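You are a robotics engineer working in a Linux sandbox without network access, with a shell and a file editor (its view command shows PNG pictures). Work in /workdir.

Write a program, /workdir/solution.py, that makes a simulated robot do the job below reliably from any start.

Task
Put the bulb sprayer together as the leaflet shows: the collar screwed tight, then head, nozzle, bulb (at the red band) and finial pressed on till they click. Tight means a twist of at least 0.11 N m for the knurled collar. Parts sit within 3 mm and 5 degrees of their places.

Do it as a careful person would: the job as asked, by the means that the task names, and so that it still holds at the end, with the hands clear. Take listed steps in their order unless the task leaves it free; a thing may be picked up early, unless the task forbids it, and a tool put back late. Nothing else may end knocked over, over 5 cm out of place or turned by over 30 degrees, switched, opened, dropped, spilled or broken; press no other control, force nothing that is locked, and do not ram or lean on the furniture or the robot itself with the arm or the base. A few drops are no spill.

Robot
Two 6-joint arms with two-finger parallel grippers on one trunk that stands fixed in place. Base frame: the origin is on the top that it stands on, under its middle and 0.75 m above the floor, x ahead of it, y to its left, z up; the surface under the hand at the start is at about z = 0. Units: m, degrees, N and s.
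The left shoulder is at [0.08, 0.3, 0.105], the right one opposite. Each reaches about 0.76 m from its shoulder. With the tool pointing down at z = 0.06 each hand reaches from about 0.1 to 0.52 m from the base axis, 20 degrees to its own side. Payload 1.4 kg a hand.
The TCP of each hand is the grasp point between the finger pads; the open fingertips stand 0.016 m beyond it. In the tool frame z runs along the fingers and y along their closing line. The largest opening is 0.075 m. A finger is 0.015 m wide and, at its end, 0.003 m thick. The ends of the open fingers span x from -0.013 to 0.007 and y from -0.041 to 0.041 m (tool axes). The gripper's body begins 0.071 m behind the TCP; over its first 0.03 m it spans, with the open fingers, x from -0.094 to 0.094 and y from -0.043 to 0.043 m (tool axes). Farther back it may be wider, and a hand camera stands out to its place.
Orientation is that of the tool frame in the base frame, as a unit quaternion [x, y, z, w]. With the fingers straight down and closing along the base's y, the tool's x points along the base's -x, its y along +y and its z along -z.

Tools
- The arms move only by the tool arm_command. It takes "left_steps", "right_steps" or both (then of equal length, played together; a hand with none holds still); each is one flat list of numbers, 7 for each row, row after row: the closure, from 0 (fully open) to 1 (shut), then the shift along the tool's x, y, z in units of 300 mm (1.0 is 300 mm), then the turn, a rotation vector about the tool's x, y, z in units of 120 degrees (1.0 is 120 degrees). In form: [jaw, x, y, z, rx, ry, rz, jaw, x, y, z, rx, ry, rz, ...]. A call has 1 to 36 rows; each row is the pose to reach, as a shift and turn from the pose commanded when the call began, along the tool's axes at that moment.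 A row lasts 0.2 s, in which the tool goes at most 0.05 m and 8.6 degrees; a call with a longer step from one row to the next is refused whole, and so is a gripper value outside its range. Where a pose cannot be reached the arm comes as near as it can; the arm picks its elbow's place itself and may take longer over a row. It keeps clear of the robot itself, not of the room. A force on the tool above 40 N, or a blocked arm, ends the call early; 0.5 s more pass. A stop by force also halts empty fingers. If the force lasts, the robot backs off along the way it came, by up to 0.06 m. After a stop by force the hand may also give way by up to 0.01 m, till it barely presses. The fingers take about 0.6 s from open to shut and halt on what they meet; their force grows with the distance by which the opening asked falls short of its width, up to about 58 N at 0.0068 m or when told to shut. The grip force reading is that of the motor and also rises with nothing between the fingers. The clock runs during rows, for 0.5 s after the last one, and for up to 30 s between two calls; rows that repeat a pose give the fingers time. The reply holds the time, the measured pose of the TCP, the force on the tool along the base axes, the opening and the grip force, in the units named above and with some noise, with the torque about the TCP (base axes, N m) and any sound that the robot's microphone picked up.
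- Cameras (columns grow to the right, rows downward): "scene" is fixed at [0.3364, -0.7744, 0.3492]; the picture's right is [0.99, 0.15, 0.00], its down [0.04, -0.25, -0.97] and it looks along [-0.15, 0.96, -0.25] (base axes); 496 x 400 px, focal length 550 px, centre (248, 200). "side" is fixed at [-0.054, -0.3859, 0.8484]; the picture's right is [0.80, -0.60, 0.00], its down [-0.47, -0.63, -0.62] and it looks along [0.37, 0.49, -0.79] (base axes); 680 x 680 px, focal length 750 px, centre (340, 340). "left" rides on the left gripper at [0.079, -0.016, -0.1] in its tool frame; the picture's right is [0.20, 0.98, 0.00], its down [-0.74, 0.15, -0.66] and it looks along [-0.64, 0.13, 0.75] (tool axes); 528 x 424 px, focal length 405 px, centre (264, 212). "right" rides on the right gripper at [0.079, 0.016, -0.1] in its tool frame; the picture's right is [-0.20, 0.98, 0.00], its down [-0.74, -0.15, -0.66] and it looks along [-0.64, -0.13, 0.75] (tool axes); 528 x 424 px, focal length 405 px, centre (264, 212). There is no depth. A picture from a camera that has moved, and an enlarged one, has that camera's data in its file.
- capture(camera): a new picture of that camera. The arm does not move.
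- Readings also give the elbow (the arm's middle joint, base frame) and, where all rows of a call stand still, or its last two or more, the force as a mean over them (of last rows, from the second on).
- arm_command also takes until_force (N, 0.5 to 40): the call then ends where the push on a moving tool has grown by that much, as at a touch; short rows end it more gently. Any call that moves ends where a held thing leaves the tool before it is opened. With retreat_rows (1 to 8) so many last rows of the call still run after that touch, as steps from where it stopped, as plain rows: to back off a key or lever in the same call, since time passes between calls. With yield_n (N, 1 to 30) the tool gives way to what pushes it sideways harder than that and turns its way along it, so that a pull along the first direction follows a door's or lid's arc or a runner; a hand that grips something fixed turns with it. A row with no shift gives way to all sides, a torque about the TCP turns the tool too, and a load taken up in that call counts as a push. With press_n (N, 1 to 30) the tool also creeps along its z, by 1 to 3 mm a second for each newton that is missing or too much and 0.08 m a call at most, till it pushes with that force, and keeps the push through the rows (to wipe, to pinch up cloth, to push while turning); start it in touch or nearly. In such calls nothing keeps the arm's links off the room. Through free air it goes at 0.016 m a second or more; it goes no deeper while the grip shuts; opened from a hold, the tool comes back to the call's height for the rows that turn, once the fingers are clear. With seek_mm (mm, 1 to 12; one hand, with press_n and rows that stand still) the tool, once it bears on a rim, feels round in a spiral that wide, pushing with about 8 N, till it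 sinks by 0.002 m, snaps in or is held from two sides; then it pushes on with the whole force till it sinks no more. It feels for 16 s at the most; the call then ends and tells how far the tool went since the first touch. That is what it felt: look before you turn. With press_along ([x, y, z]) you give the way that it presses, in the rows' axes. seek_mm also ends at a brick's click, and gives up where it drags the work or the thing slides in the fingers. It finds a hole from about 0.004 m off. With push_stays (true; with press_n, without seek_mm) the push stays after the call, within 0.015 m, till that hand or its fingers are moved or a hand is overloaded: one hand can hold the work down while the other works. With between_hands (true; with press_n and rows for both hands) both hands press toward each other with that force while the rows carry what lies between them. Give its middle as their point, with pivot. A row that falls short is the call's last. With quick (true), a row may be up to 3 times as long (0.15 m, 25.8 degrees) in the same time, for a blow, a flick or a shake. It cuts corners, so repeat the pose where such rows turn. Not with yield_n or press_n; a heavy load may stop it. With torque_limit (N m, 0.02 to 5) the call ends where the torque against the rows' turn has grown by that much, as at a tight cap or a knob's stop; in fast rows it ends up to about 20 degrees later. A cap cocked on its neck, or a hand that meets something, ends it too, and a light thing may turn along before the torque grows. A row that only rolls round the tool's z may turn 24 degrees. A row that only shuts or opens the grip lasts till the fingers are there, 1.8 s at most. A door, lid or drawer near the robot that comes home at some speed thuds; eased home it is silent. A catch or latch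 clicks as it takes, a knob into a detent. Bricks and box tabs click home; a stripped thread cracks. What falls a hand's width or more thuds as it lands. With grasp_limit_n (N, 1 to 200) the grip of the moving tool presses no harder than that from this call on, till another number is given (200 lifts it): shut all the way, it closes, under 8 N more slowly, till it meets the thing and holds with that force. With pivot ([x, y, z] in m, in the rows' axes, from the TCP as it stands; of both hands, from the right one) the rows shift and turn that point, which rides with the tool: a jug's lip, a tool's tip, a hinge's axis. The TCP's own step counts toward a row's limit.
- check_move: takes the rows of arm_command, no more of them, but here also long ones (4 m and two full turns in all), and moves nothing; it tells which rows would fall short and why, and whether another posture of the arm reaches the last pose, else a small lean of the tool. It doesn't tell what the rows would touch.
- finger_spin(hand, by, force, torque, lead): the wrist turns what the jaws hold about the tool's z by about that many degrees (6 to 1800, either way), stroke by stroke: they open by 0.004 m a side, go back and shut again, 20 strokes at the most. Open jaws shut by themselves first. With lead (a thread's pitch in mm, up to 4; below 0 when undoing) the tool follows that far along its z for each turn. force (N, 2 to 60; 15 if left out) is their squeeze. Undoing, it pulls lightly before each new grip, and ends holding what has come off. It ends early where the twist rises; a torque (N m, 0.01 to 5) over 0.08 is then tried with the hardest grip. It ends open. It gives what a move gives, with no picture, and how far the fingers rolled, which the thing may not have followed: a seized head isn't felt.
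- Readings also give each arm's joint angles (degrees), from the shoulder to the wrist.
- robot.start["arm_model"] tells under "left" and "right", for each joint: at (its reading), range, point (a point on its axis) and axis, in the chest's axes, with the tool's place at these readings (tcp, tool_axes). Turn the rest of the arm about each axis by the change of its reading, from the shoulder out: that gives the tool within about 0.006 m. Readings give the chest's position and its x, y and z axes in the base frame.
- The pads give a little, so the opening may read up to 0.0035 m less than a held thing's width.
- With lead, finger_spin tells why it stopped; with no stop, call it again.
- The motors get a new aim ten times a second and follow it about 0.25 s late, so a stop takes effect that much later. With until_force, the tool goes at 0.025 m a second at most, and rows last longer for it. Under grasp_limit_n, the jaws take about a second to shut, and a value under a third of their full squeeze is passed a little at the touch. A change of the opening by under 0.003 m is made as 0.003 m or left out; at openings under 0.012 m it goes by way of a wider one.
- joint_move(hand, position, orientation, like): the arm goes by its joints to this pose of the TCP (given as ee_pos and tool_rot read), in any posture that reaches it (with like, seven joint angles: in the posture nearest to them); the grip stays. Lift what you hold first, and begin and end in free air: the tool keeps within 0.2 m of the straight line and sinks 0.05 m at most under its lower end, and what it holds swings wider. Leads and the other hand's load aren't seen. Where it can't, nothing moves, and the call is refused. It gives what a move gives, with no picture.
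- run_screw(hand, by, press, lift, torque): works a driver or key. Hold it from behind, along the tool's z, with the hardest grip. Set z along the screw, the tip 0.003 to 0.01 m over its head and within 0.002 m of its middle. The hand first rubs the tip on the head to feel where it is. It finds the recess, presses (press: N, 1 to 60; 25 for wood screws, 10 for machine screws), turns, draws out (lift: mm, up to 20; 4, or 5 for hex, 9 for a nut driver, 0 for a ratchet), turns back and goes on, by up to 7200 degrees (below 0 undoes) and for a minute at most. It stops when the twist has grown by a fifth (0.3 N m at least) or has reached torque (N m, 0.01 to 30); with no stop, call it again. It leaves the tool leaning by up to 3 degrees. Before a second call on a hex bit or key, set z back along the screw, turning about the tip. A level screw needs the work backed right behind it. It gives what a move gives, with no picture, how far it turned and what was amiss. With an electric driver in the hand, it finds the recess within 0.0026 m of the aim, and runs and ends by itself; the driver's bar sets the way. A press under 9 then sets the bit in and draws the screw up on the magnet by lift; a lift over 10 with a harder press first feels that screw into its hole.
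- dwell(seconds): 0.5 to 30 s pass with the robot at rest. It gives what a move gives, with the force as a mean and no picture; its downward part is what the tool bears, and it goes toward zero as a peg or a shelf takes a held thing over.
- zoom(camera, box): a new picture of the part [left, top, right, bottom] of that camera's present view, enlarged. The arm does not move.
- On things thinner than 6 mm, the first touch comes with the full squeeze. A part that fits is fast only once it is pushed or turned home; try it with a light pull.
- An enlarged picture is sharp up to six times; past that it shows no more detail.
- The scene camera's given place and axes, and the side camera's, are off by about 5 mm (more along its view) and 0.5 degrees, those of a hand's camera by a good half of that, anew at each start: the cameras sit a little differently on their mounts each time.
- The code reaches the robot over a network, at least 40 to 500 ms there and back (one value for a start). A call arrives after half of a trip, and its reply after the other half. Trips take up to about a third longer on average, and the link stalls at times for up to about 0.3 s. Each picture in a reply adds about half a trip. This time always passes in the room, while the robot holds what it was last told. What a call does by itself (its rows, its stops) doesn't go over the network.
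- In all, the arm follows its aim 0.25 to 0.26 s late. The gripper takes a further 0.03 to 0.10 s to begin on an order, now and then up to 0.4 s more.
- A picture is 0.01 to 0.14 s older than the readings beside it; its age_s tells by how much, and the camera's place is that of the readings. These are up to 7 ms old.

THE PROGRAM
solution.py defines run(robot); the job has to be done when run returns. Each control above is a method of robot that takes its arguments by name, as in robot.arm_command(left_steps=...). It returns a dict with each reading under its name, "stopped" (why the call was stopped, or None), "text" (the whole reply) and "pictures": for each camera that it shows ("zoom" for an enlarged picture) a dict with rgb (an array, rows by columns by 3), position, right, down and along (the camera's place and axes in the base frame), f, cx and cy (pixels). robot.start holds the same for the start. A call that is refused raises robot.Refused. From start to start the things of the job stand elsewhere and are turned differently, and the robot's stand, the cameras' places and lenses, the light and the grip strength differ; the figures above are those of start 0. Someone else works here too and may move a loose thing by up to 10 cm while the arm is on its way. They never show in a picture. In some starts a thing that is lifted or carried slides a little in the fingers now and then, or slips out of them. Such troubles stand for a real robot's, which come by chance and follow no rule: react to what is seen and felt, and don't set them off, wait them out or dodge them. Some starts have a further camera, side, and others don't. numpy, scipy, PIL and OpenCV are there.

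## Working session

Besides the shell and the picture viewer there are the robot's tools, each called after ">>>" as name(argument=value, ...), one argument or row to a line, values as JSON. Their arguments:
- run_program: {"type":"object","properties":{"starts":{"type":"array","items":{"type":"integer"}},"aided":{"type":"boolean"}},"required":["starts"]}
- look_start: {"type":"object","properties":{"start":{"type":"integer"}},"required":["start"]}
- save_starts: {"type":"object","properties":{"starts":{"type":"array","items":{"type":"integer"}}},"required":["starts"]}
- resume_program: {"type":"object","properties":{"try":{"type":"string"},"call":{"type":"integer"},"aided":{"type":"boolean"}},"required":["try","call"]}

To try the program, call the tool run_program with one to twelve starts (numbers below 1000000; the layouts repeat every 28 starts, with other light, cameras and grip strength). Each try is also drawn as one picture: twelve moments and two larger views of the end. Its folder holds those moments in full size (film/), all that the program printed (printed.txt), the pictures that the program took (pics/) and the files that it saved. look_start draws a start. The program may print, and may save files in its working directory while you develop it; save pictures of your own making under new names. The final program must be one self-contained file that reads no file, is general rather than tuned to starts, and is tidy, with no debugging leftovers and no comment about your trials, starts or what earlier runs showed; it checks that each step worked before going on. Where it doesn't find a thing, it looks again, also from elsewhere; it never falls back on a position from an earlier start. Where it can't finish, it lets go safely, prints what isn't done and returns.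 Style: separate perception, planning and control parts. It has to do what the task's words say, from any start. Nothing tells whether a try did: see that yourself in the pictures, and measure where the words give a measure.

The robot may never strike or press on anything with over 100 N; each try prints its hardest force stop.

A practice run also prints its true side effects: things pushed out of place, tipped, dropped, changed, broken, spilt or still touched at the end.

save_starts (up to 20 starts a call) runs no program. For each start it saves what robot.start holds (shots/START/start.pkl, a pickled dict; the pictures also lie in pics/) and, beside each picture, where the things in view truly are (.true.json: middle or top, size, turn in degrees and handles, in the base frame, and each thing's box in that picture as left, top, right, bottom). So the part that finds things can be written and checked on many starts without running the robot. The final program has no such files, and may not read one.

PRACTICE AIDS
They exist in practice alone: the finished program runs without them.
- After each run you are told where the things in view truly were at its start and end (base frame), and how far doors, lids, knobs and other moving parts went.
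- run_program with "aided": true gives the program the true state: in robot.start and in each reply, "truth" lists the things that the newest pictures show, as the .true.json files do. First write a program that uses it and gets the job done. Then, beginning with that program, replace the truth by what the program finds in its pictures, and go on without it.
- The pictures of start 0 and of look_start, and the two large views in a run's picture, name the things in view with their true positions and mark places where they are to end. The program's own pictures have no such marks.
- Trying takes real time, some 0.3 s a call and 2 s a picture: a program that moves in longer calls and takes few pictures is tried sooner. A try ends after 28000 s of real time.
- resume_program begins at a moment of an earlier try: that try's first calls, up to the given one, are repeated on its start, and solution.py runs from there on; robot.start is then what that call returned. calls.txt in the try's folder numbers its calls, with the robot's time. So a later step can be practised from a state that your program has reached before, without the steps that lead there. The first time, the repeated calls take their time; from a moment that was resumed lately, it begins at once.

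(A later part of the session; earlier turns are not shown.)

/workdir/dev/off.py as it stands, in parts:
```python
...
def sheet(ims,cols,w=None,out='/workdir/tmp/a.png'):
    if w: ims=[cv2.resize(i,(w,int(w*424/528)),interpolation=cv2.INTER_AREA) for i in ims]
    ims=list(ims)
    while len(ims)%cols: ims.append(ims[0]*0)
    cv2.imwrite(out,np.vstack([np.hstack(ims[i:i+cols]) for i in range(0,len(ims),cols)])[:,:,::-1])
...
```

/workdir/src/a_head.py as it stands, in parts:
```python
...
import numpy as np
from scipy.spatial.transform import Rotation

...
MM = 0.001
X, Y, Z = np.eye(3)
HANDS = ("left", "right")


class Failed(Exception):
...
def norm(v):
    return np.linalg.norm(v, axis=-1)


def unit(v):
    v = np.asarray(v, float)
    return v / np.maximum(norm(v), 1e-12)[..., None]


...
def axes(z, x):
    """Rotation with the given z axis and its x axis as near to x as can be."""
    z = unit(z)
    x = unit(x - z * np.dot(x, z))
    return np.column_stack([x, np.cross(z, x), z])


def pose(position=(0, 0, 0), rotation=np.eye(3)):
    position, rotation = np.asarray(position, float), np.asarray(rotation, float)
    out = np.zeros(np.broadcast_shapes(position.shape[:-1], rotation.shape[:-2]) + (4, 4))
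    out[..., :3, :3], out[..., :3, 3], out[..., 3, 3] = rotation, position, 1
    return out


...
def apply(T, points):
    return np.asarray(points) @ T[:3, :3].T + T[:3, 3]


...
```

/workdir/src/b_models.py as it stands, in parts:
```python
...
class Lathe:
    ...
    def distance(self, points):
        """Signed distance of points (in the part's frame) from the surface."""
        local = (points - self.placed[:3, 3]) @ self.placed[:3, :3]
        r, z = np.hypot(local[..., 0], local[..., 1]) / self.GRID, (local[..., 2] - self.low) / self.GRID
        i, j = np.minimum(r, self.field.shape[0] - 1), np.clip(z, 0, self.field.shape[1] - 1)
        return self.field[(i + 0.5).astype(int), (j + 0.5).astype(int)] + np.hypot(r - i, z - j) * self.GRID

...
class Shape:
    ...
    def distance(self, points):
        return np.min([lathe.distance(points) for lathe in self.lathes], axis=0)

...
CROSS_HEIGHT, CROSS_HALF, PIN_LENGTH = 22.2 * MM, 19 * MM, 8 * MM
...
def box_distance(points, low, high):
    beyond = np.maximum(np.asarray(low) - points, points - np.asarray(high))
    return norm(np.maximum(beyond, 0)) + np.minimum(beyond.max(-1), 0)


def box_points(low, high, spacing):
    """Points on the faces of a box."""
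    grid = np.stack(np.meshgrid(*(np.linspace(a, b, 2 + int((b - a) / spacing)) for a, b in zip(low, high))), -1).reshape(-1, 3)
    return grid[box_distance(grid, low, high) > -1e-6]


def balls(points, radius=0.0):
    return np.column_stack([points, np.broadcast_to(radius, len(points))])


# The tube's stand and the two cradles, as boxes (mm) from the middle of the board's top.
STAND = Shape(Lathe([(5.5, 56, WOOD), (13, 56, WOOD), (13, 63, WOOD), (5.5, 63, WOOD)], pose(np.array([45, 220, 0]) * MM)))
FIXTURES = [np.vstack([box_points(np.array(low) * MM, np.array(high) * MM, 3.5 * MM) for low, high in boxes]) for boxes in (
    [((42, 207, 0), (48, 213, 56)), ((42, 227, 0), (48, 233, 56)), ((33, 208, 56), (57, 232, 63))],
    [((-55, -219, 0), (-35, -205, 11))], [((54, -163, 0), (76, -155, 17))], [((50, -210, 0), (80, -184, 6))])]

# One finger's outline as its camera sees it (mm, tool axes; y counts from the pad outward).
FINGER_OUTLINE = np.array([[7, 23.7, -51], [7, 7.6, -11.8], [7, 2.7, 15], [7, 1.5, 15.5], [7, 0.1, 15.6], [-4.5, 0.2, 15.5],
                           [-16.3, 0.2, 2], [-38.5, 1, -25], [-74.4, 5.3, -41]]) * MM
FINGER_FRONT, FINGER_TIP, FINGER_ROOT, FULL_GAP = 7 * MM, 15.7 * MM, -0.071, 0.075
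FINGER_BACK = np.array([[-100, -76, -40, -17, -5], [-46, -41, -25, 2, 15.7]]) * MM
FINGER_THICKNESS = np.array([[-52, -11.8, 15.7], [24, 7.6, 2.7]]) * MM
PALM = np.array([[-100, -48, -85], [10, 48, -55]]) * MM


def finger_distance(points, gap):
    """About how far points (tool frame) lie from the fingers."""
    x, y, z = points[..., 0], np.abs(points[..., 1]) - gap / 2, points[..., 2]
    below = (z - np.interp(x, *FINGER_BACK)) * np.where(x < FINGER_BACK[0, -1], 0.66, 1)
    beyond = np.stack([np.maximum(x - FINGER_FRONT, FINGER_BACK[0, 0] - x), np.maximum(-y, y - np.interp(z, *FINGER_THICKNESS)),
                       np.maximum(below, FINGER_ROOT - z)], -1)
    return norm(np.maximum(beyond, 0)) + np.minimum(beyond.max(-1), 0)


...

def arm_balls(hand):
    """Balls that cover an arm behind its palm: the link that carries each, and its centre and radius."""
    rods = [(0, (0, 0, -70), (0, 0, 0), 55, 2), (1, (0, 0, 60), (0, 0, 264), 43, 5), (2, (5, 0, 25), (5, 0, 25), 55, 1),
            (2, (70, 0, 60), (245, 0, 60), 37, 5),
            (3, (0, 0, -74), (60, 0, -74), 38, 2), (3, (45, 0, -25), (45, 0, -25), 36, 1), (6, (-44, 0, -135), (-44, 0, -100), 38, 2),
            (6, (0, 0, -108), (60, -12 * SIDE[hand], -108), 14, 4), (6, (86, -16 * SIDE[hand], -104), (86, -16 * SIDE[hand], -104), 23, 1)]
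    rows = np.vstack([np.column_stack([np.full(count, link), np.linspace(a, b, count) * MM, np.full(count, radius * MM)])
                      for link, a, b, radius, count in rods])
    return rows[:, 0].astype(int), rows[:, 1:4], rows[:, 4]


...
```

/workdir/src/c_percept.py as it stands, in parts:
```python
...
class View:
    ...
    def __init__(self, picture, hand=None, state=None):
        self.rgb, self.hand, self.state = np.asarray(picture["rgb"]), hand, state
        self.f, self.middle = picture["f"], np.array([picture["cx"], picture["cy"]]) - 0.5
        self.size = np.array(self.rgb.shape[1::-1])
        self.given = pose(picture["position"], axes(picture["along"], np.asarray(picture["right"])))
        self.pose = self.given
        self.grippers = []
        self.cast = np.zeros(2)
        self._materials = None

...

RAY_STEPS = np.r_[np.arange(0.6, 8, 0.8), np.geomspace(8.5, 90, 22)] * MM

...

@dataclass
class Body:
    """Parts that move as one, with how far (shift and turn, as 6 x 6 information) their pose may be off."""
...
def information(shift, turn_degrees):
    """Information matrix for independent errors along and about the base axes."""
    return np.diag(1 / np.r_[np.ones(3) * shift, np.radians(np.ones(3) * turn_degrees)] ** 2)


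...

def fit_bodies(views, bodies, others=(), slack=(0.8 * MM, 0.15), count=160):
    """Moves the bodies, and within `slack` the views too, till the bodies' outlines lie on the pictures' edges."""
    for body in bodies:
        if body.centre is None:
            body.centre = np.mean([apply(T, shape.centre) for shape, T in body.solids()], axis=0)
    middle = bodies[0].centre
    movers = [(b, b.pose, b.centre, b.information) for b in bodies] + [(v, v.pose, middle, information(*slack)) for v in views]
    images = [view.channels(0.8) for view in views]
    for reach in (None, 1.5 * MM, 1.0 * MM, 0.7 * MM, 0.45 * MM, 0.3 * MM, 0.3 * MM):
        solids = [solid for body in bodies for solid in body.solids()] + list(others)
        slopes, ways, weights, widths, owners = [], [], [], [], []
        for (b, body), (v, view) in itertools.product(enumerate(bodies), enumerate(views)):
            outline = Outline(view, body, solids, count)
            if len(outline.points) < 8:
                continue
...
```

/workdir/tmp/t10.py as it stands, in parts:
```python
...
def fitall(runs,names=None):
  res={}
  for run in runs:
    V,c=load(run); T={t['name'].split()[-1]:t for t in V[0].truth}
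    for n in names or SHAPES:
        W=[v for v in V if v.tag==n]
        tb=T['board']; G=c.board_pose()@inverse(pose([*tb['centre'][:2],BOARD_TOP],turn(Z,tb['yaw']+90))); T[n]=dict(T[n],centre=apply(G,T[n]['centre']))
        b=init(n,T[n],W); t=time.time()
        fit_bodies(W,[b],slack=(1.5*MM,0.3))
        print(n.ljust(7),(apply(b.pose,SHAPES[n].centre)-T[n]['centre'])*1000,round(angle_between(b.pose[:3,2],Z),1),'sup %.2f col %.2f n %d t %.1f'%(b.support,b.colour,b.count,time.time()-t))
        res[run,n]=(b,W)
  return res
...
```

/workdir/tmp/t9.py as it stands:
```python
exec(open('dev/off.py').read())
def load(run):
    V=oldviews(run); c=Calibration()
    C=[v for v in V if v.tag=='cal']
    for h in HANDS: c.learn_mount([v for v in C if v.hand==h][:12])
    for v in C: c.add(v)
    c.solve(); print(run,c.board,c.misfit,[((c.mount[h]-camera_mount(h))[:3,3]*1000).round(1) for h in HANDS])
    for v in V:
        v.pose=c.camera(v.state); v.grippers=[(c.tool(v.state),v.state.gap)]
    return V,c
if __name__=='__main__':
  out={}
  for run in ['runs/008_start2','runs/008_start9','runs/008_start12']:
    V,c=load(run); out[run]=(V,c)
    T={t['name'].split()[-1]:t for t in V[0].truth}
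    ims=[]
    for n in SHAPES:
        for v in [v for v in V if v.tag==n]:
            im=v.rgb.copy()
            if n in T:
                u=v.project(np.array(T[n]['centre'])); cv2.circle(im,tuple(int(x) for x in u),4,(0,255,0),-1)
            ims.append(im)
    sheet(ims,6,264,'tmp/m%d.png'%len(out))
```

View /workdir/tmp/a.png

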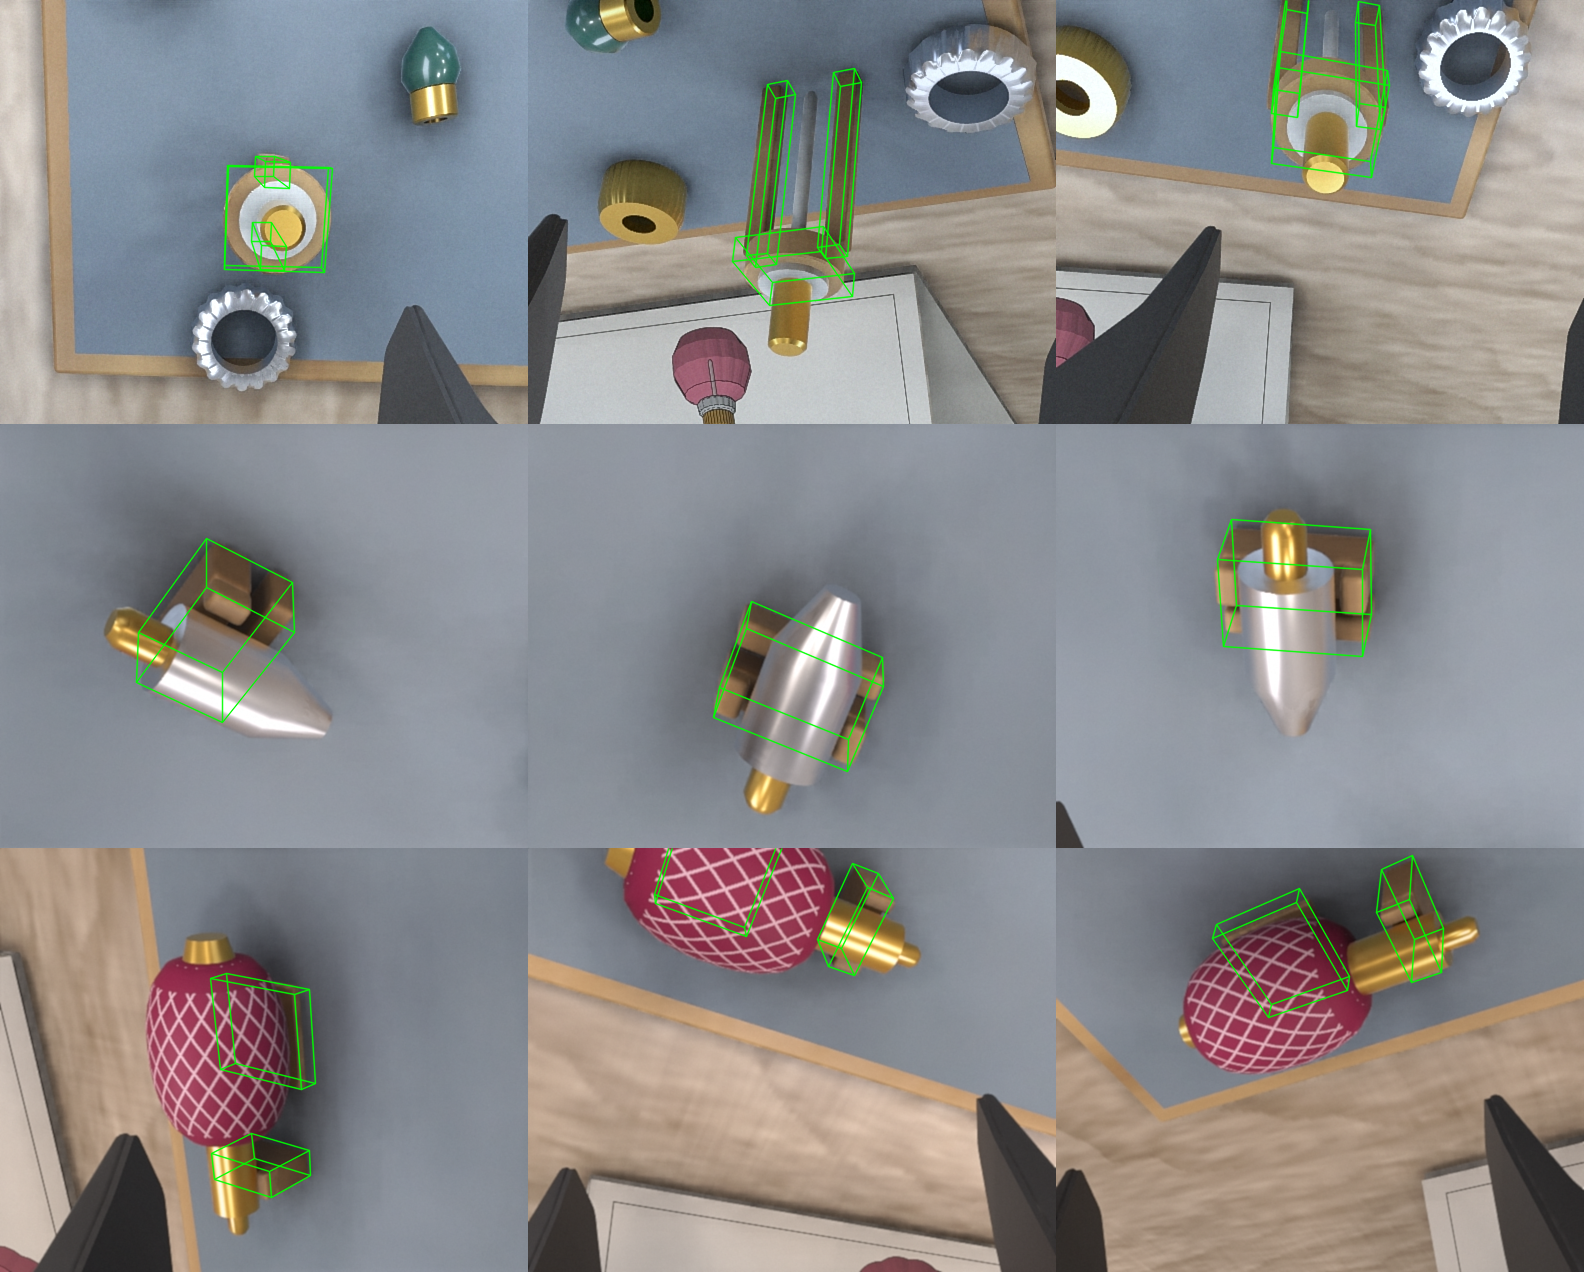

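```bash
cd /workdir && ls runs/008_start9/ runs/008_start9/pics | head -30; cat runs/009_start9/calls.txt | head -5; cat > tmp/t17.py <<'E'
__name__='x'
exec(open('tmp/t9.py').read())
ims=[]
for run in ['runs/008_start2','runs/008_start9','runs/008_start12']:
    V,c=load(run)
    for h in HANDS: print(h,np.degrees(c.terms[h][:18]).round(2),(c.terms[h][18:21]*1000).round(1))
    ims+=[v.rgb for v in V if v.tag=='nozzle']
sheet(ims,3,440)
E
python3 tmp/t17.py
```

```text
runs/008_start9/:
calls.txt
film
film.png
log.pkl
pics
printed.txt
solution.py

runs/008_start9/pics:
000_left.json
000_left.png
000_right.json
000_right.png
000_scene.json
000_scene.png
000_side.json
000_side.png
002_left.json
002_left.png
003_zoom.json
003_zoom.png
006_left.json
006_left.png
007_zoom.json
007_zoom.png
009_left.json
009_left.png
010_zoom.json
010_zoom.png
1 1.4 s joint_move
2 2.3 s joint_move
3 3.2 s joint_move
4 4.1 s joint_move
5 5.0 s joint_move
runs/008_start2 [ 0.2591 -0.0068 -1.4196] 0.3146524528236038 [array([ 0.2, -0.3,  0.6]), array([ 1.4, -6.1,  3.4])]
left [ 1.36 -0.35  0.8  -2.46 -0.73 -1.61  0.    0.06  0.13  0.36  1.56  0.   -0.04 -0.16 -0.1   0.04 -0.05 -0.04] [-1.2 -1.   2.8]
right [-1.38  0.45  0.13  2.25  0.22 -2.13  0.    0.02  0.07  0.49  1.35  0.   -0.08 -0.07 -0.06 -0.07 -0.06 -0.02] [ 1.2  1.1 -2.4]
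runs/008_start9 [0.2631 0.0009 0.1364] 0.23042449696342313 [array([ 1.8, -0.8, -1.5]), array([ 1.4, -1. ,  0.8])]
left [-0.17  0.69 -0.39 -0.51 -0.54  0.71  0.    0.08  0.15  0.49  0.88  0.   -0.   -0.08 -0.01 -0.02 -0.04 -0.02] [-0.2  2.2  1.4]
right [-1.05  0.79 -0.23 -0.58 -2.97  1.06  0.    0.05  0.09  0.52  1.03  0.   -0.08 -0.09 -0.04 -0.04 -0.04 -0.02] [ 0.2 -2.2 -0.9]
runs/008_start12 [0.2657 0.0103 0.8869] 0.2983465683522302 [array([-1.1, -0.3,  0. ]), array([-1.6,  1.3, -1.3])]
left [ 0.14 -0.35 -0.23  1.03  2.6   2.44  0.    0.08  0.08  0.54  1.17  0.   -0.05  0.03  0.06 -0.02 -0.02 -0.05] [ 0.1  0.4 -0.8]
right [ 0.13  0.42 -0.86 -0.14 -1.73 -0.33  0.    0.11  0.12  0.56  1.41  0.   -0.05 -0.09  0.02 -0.03 -0.05 -0.02] [-0.1 -0.4 -1.6]
```

View /workdir/tmp/a.png

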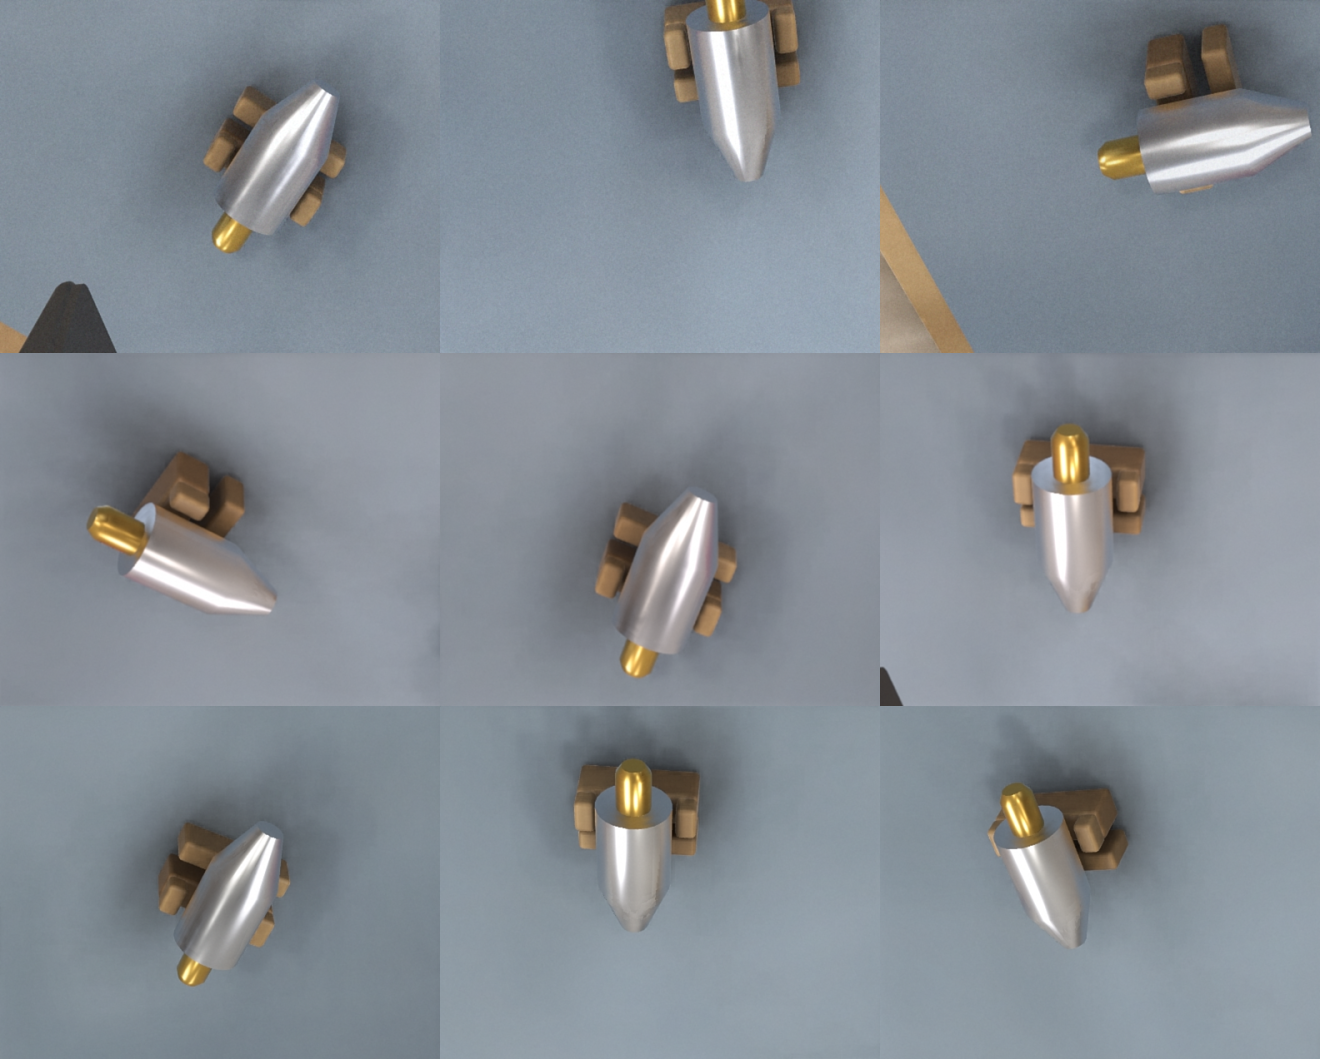

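```bash
cd /workdir && cat > tmp/t18.py <<'E'
import sys; sys.argv=sys.argv[:1]
exec(open('tmp/t10.py').read())
import os
if not os.path.exists('tmp/crad.pkl'):
    res=fitall(['runs/008_start9','runs/008_start2','runs/008_start12'],['nozzle','bulb'])
    pickle.dump({k:(b.pose,[(v.rgb,v.pose,v.f,v.middle) for v in W]) for k,(b,W) in res.items()},open('tmp/crad.pkl','wb'))
res=pickle.load(open('tmp/crad.pkl','rb')); ims=[]
# boxes: across, along the part's axis, up from the axis
BOX={'nozzle':[((-10.3,9,-14),(10.3,15,-6.5)),((6.8,9,-6.5),(10.3,15,-1.5)),((-10.3,9,-6.5),(-6.8,15,-1.5)),((-10.3,19,-14),(10.3,23,-6.5))],
     'bulb':[((-10,11,-20),(10,17,-6.2)),((6.5,11,-6.2),(10,17,-1.5)),((-10,11,-6.2),(-6.5,17,-1.5)),((-12,44,-20),(12,64,-17))]}
for (r,n),(P,W) in res.items():
    a=P[:3,2]*[1,1,0]; a=unit(a); B=pose(P[:3,3],np.column_stack([np.cross(a,Z),a,Z]))
    for rgb,cp,f,mid in W:
        def proj(p): l=(p-cp[:3,3])@cp[:3,:3]; return l[...,:2]/l[...,2:]*f+mid
        c=proj(apply(B,np.array([0,17 if n=='nozzle' else 20,-5])*MM)); s=f/norm(P[:3,3]-cp[:3,3])*0.024; k=165/s
        A=np.array([[k,0,165-k*c[0]],[0,k,165-k*c[1]]]); im=cv2.warpAffine(rgb,A,(330,330),flags=cv2.INTER_CUBIC)
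        for lo,hi in BOX[n]:
            C=np.array(list(itertools.product(*zip(lo,hi))))*MM; u=proj(apply(B,C))@A[:,:2].T+A[:,2]
            for i in range(8):
                for k in (1,2,4):
                    if not i&k: cv2.line(im,tuple(np.rint(u[i]).astype(int).tolist()),tuple(np.rint(u[i|k]).astype(int).tolist()),(0,255,0),1,cv2.LINE_AA)
        ims.append((n,im))
ims=[i for n,i in ims if n=='nozzle'][:8]+[i for n,i in ims if n=='bulb'][:7]
sheet(ims,5)
E
python3 tmp/t18.py >/dev/null
```

```text
(no output)
```

View /workdir/tmp/a.png

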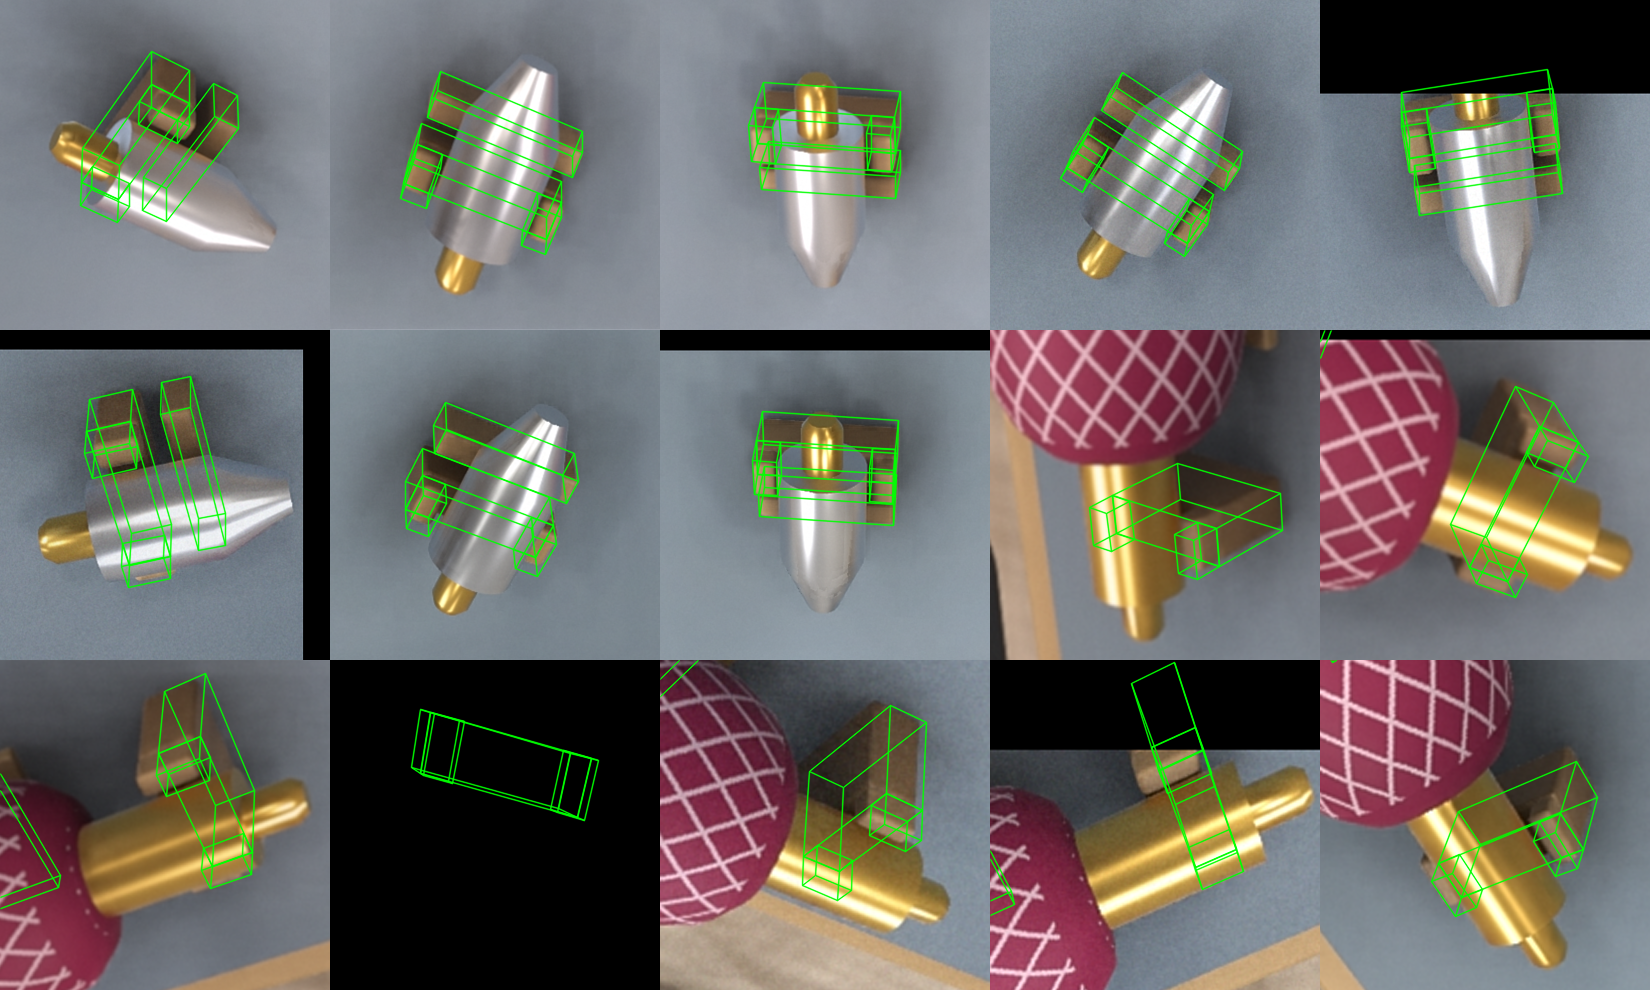

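```bash
cd /workdir && python3 - <<'E'
import re
s=open('src/b_models.py').read()
a=s.index("# The tube's stand and the two cradles"); b=s.index("# One finger's outline")
s=s[:a]+'''# The tube's stand and the two cradles, as boxes (mm) from the middle of the board's top.
FIXTURES = [np.vstack([box_points(np.array(low) * MM, np.array(high) * MM, 3.5 * MM) for low, high in boxes]) for boxes in (
    [((42, 207, 0), (48, 213, 56)), ((42, 227, 0), (48, 233, 56)), ((33, 208, 56), (57, 232, 63))],
    [((-55, -218, 0), (-35, -212, 11)), ((-55, -209, 0), (-35, -205, 7.5))],
    [((55, -162.5, 0), (75, -154.5, 17)), ((53, -206, 0), (77, -186, 4))])]

# Where each part sits when it is on, in the flacon's frame, and how far it travels on the way there.
HEAD_SEAT = 85 * MM
SEATS = {"ring": pose(Z * 55.7 * MM), "tube": pose(Z * 78 * MM), "collar": pose(Z * 67.2 * MM), "head": pose(Z * HEAD_SEAT),
         "nozzle": pose([PIN_LENGTH - CROSS_HALF, 0, HEAD_SEAT + CROSS_HEIGHT], axes(-X, Z)),
         "bulb": pose([CROSS_HALF - PIN_LENGTH, 0, HEAD_SEAT + CROSS_HEIGHT], axes(X, Z)), "finial": pose(Z * (HEAD_SEAT + 30.8 * MM))}
TRAVEL = {"ring": 22.3 * MM, "tube": 60 * MM, "collar": 30.8 * MM, "head": 13 * MM, "nozzle": PIN_LENGTH, "bulb": PIN_LENGTH, "finial": 6.7 * MM}

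'''+s[b:]
a=s.index("def finger_distance"); b=s.index("def arm_balls")
s=s[:a]+'''def gripper_distance(points, gap):
    """About how far points (tool frame) lie from the fingers and the palm."""
    x, y, z = points[..., 0], np.abs(points[..., 1]) - gap / 2, points[..., 2]
    below = (z - np.interp(x, *FINGER_BACK)) * np.where(x < FINGER_BACK[0, -1], 0.66, 1)
    beyond = np.stack([np.maximum(x - FINGER_FRONT, FINGER_BACK[0, 0] - x), np.maximum(-y, y - np.interp(z, *FINGER_THICKNESS)),
                       np.maximum(below, FINGER_ROOT - z)], -1)
    return np.minimum(norm(np.maximum(beyond, 0)) + np.minimum(beyond.max(-1), 0), box_distance(points, *PALM))


def gripper_points(gap, spacing):
    """Points on the fingers and the palm (tool frame)."""
    rows = []
    for z in np.unique(np.r_[FINGER_BACK[1], np.arange(FINGER_BACK[1, 0], FINGER_TIP, spacing)]):
        back = np.interp(z, *FINGER_BACK[::-1])
        for x in np.linspace(back, FINGER_FRONT, 2 + int((FINGER_FRONT - back) / spacing)):
            rows += [(x, side * (gap / 2 + y), z) for side in (1, -1) for y in (0, np.interp(z, *FINGER_THICKNESS))]
    return np.vstack([rows, box_points(*PALM, 2 * spacing)])


'''+s[b:]
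open('src/b_models.py','w').write(s)
s=open('src/c_percept.py').read()
s=s.replace("        self.grippers = []\n","        self.grippers, self.balls = [], np.zeros((0, 4))\n        self.slack = information(1.5 * MM, 0.3)\n")
a=s.index("RAY_STEPS ="); b=s.index("@dataclass\nclass Body")
s=s[:a]+'''RAY_STEPS = np.r_[np.arange(0.6, 8, 0.8), np.geomspace(8.5, 150, 28)] * MM


def hidden(view, points, solids=()):
    """Whether points are hidden from a view by solids (shape, pose) or by the robot."""
    eye = view.pose[:3, 3]
    ways, lengths = unit(eye - points), norm(eye - points)
    path = points[:, None] + ways[:, None] * np.minimum(RAY_STEPS, lengths[:, None])[..., None]
    along = np.clip(ways @ view.balls[:, :3].T - (ways * points).sum(1)[:, None], 0, lengths[:, None])
    out = (norm(points[:, None] + along[..., None] * ways[:, None] - view.balls[:, :3]) < view.balls[:, 3]).any(1)
    for shape, T in solids:
        local = (path - T[:3, 3]) @ T[:3, :3]
        near = norm(local - shape.centre) < shape.radius
        inside = np.zeros(near.shape, bool)
        inside[near] = shape.distance(local[near]) < -0.22 * MM
        out |= inside.any(1)
    for T, gap in view.grippers:
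        out |= (gripper_distance((path - T[:3, 3]) @ T[:3, :3], gap) < 0.5 * MM).any(1)
    return out


'''+s[b:]
s=s.replace("def fit_bodies(views, bodies, others=(), slack=(0.8 * MM, 0.15), count=160):\n    \"\"\"Moves the bodies, and within `slack` the views too,","def fit_bodies(views, bodies, others=(), count=160):\n    \"\"\"Moves the bodies, and within their slack the views too,").replace("information(*slack)","v.slack")
open('src/c_percept.py','w').write(s)
s=open('src/a_head.py').read()
s=s.replace("from scipy.spatial.transform","from scipy.spatial.distance import cdist\nfrom scipy.spatial.transform")
s=s.replace('HANDS = ("left", "right")\n','HANDS = ("left", "right")\nOTHER = {"left": "right", "right": "left"}\n')
open('src/a_head.py','w').write(s)
E
sed -i 's/,slack=(1.5\*MM,0.3))/)/' tmp/t10.py
python3 - <<'E'
import pickle,numpy as np
d=pickle.load(open('/workdir/shots/9/start.pkl','rb'))
print({k:(v if k not in('pictures','arm_model','text') else '...') for k,v in d.items()})
print({k:(v if k!='rgb' else v.shape) for k,v in d['pictures']['left'].items()})
E
cat runs/009_start9/printed.txt | head -20 | cut -c1-400; grep -n zoom runs/008_start9/solution.py | head
```

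```text
{'stopped': None, 'text': '...', 'time_s': 0.0, 'left_ee_pos': [0.3985, 0.2974, 0.1321], 'left_tool_rot': [-0.002, 1.0, -0.003, 0.002], 'left_ft_force': [-0.5, -0.1, 1.0], 'left_ft_torque': [0.0, 0.0, 0.0], 'left_finger_gap': 0.0751, 'left_gripper_force': 0.0, 'left_joint angles': [0.2, 24.9, 0.0, 72.6, 82.4, 89.7, 0.5], 'left_elbow': [0.191, 0.2991, 0.345], 'right_ee_pos': [0.3989, -0.2978, 0.1311], 'right_tool_rot': [0.002, 1.0, 0.003, 0.003], 'right_ft_force': [-1.0, 0.1, -0.1], 'right_ft_torque': [0.03, 0.0, -0.02], 'right_finger_gap': 0.0751, 'right_gripper_force': 0.0, 'right_joint angles': [0.2, 24.9, 0.0, 72.7, 82.1, 89.7, 0.4], 'right_elbow': [0.1911, -0.299, 0.3449], 'chest position': [0.0001, 0.0, 0.1049], 'chest axes': [[1.0, 0.0, 0.0], [0.0, 1.0, 0.0], [0.0, 0.0, 1.0]], 'pictures': '...', 'arm_model': '...'}
{'position': array([0.3196, 0.2812, 0.2315]), 'right': array([-0.2081,  0.9781, -0.0065]), 'down': array([0.7353, 0.1608, 0.6583]), 'along': array([ 0.645 ,  0.1322, -0.7527]), 'f': 405.4, 'cx': 264.0, 'cy': 212.0, 'age_s': 0.016, 'rgb': (424, 528, 3)}
jm [-0.8   0.6   0.3   0.02  0.19  0.23] 1.4
time_s: 1.4
left_ee_pos: [0.3985, 0.2974, 0.1322]
left_tool_rot: [-0.002, 1.0, -0.003, 0.002]
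left_ft_force: [1.7, -0.6, 1.2]
left_ft_torque: [-0.01, 0.02, -0.02]
left_finger_gap: 0.0751
left_gripper_force: 0.1
left_joint angles: [0.2, 24.8, 0.0, 72.6, 82.3, 89.7, 0.5]
left_elbow: [0.191, 0.2991, 0.345]
right_ee_pos: [0.2192, -0.0894, 0.1203]
right_tool_rot: [-0.381, 0.915, 0.051, 0.119]
right_ft_force: [3.3, 3.5, 2.7]
right_ft_torque: [-0.01, 0.08, 0.05]
right_finger_gap: 0.0751
right_gripper_force: 0.1
right_joint angles: [52.8, -5.9, 0.0, 110.6, 60.5, 91.9, 7.4]
right_elbow: [0.0558, -0.3059, 0.368]
chest position: [0.0001, 0.0, 0.1049]
chest axes: [[1.0, 0.0, 0.0], [0.0, 1.0, 0.0], [0.0, 0.0, 1.0]]
78:def _zoom(s,cam,X,k,tag='',pic=None):
81:    r=s.r.zoom(camera=cam,box=[int(l),int(tp),int(l+W/k),int(tp+H/k)])
82:    s.log.append(dict(tag=tag,cam=cam,pic=r['pictures']['zoom'],st={k:v for k,v in s.st.items() if k not in('pictures','text')}))
84:Bot.zoom=_zoom
111:                b.zoom(h,T[n],min(6,dist/ (0.11 if n in('flacon','bulb','tube') else 0.06)),n,r['pictures'][h])
```

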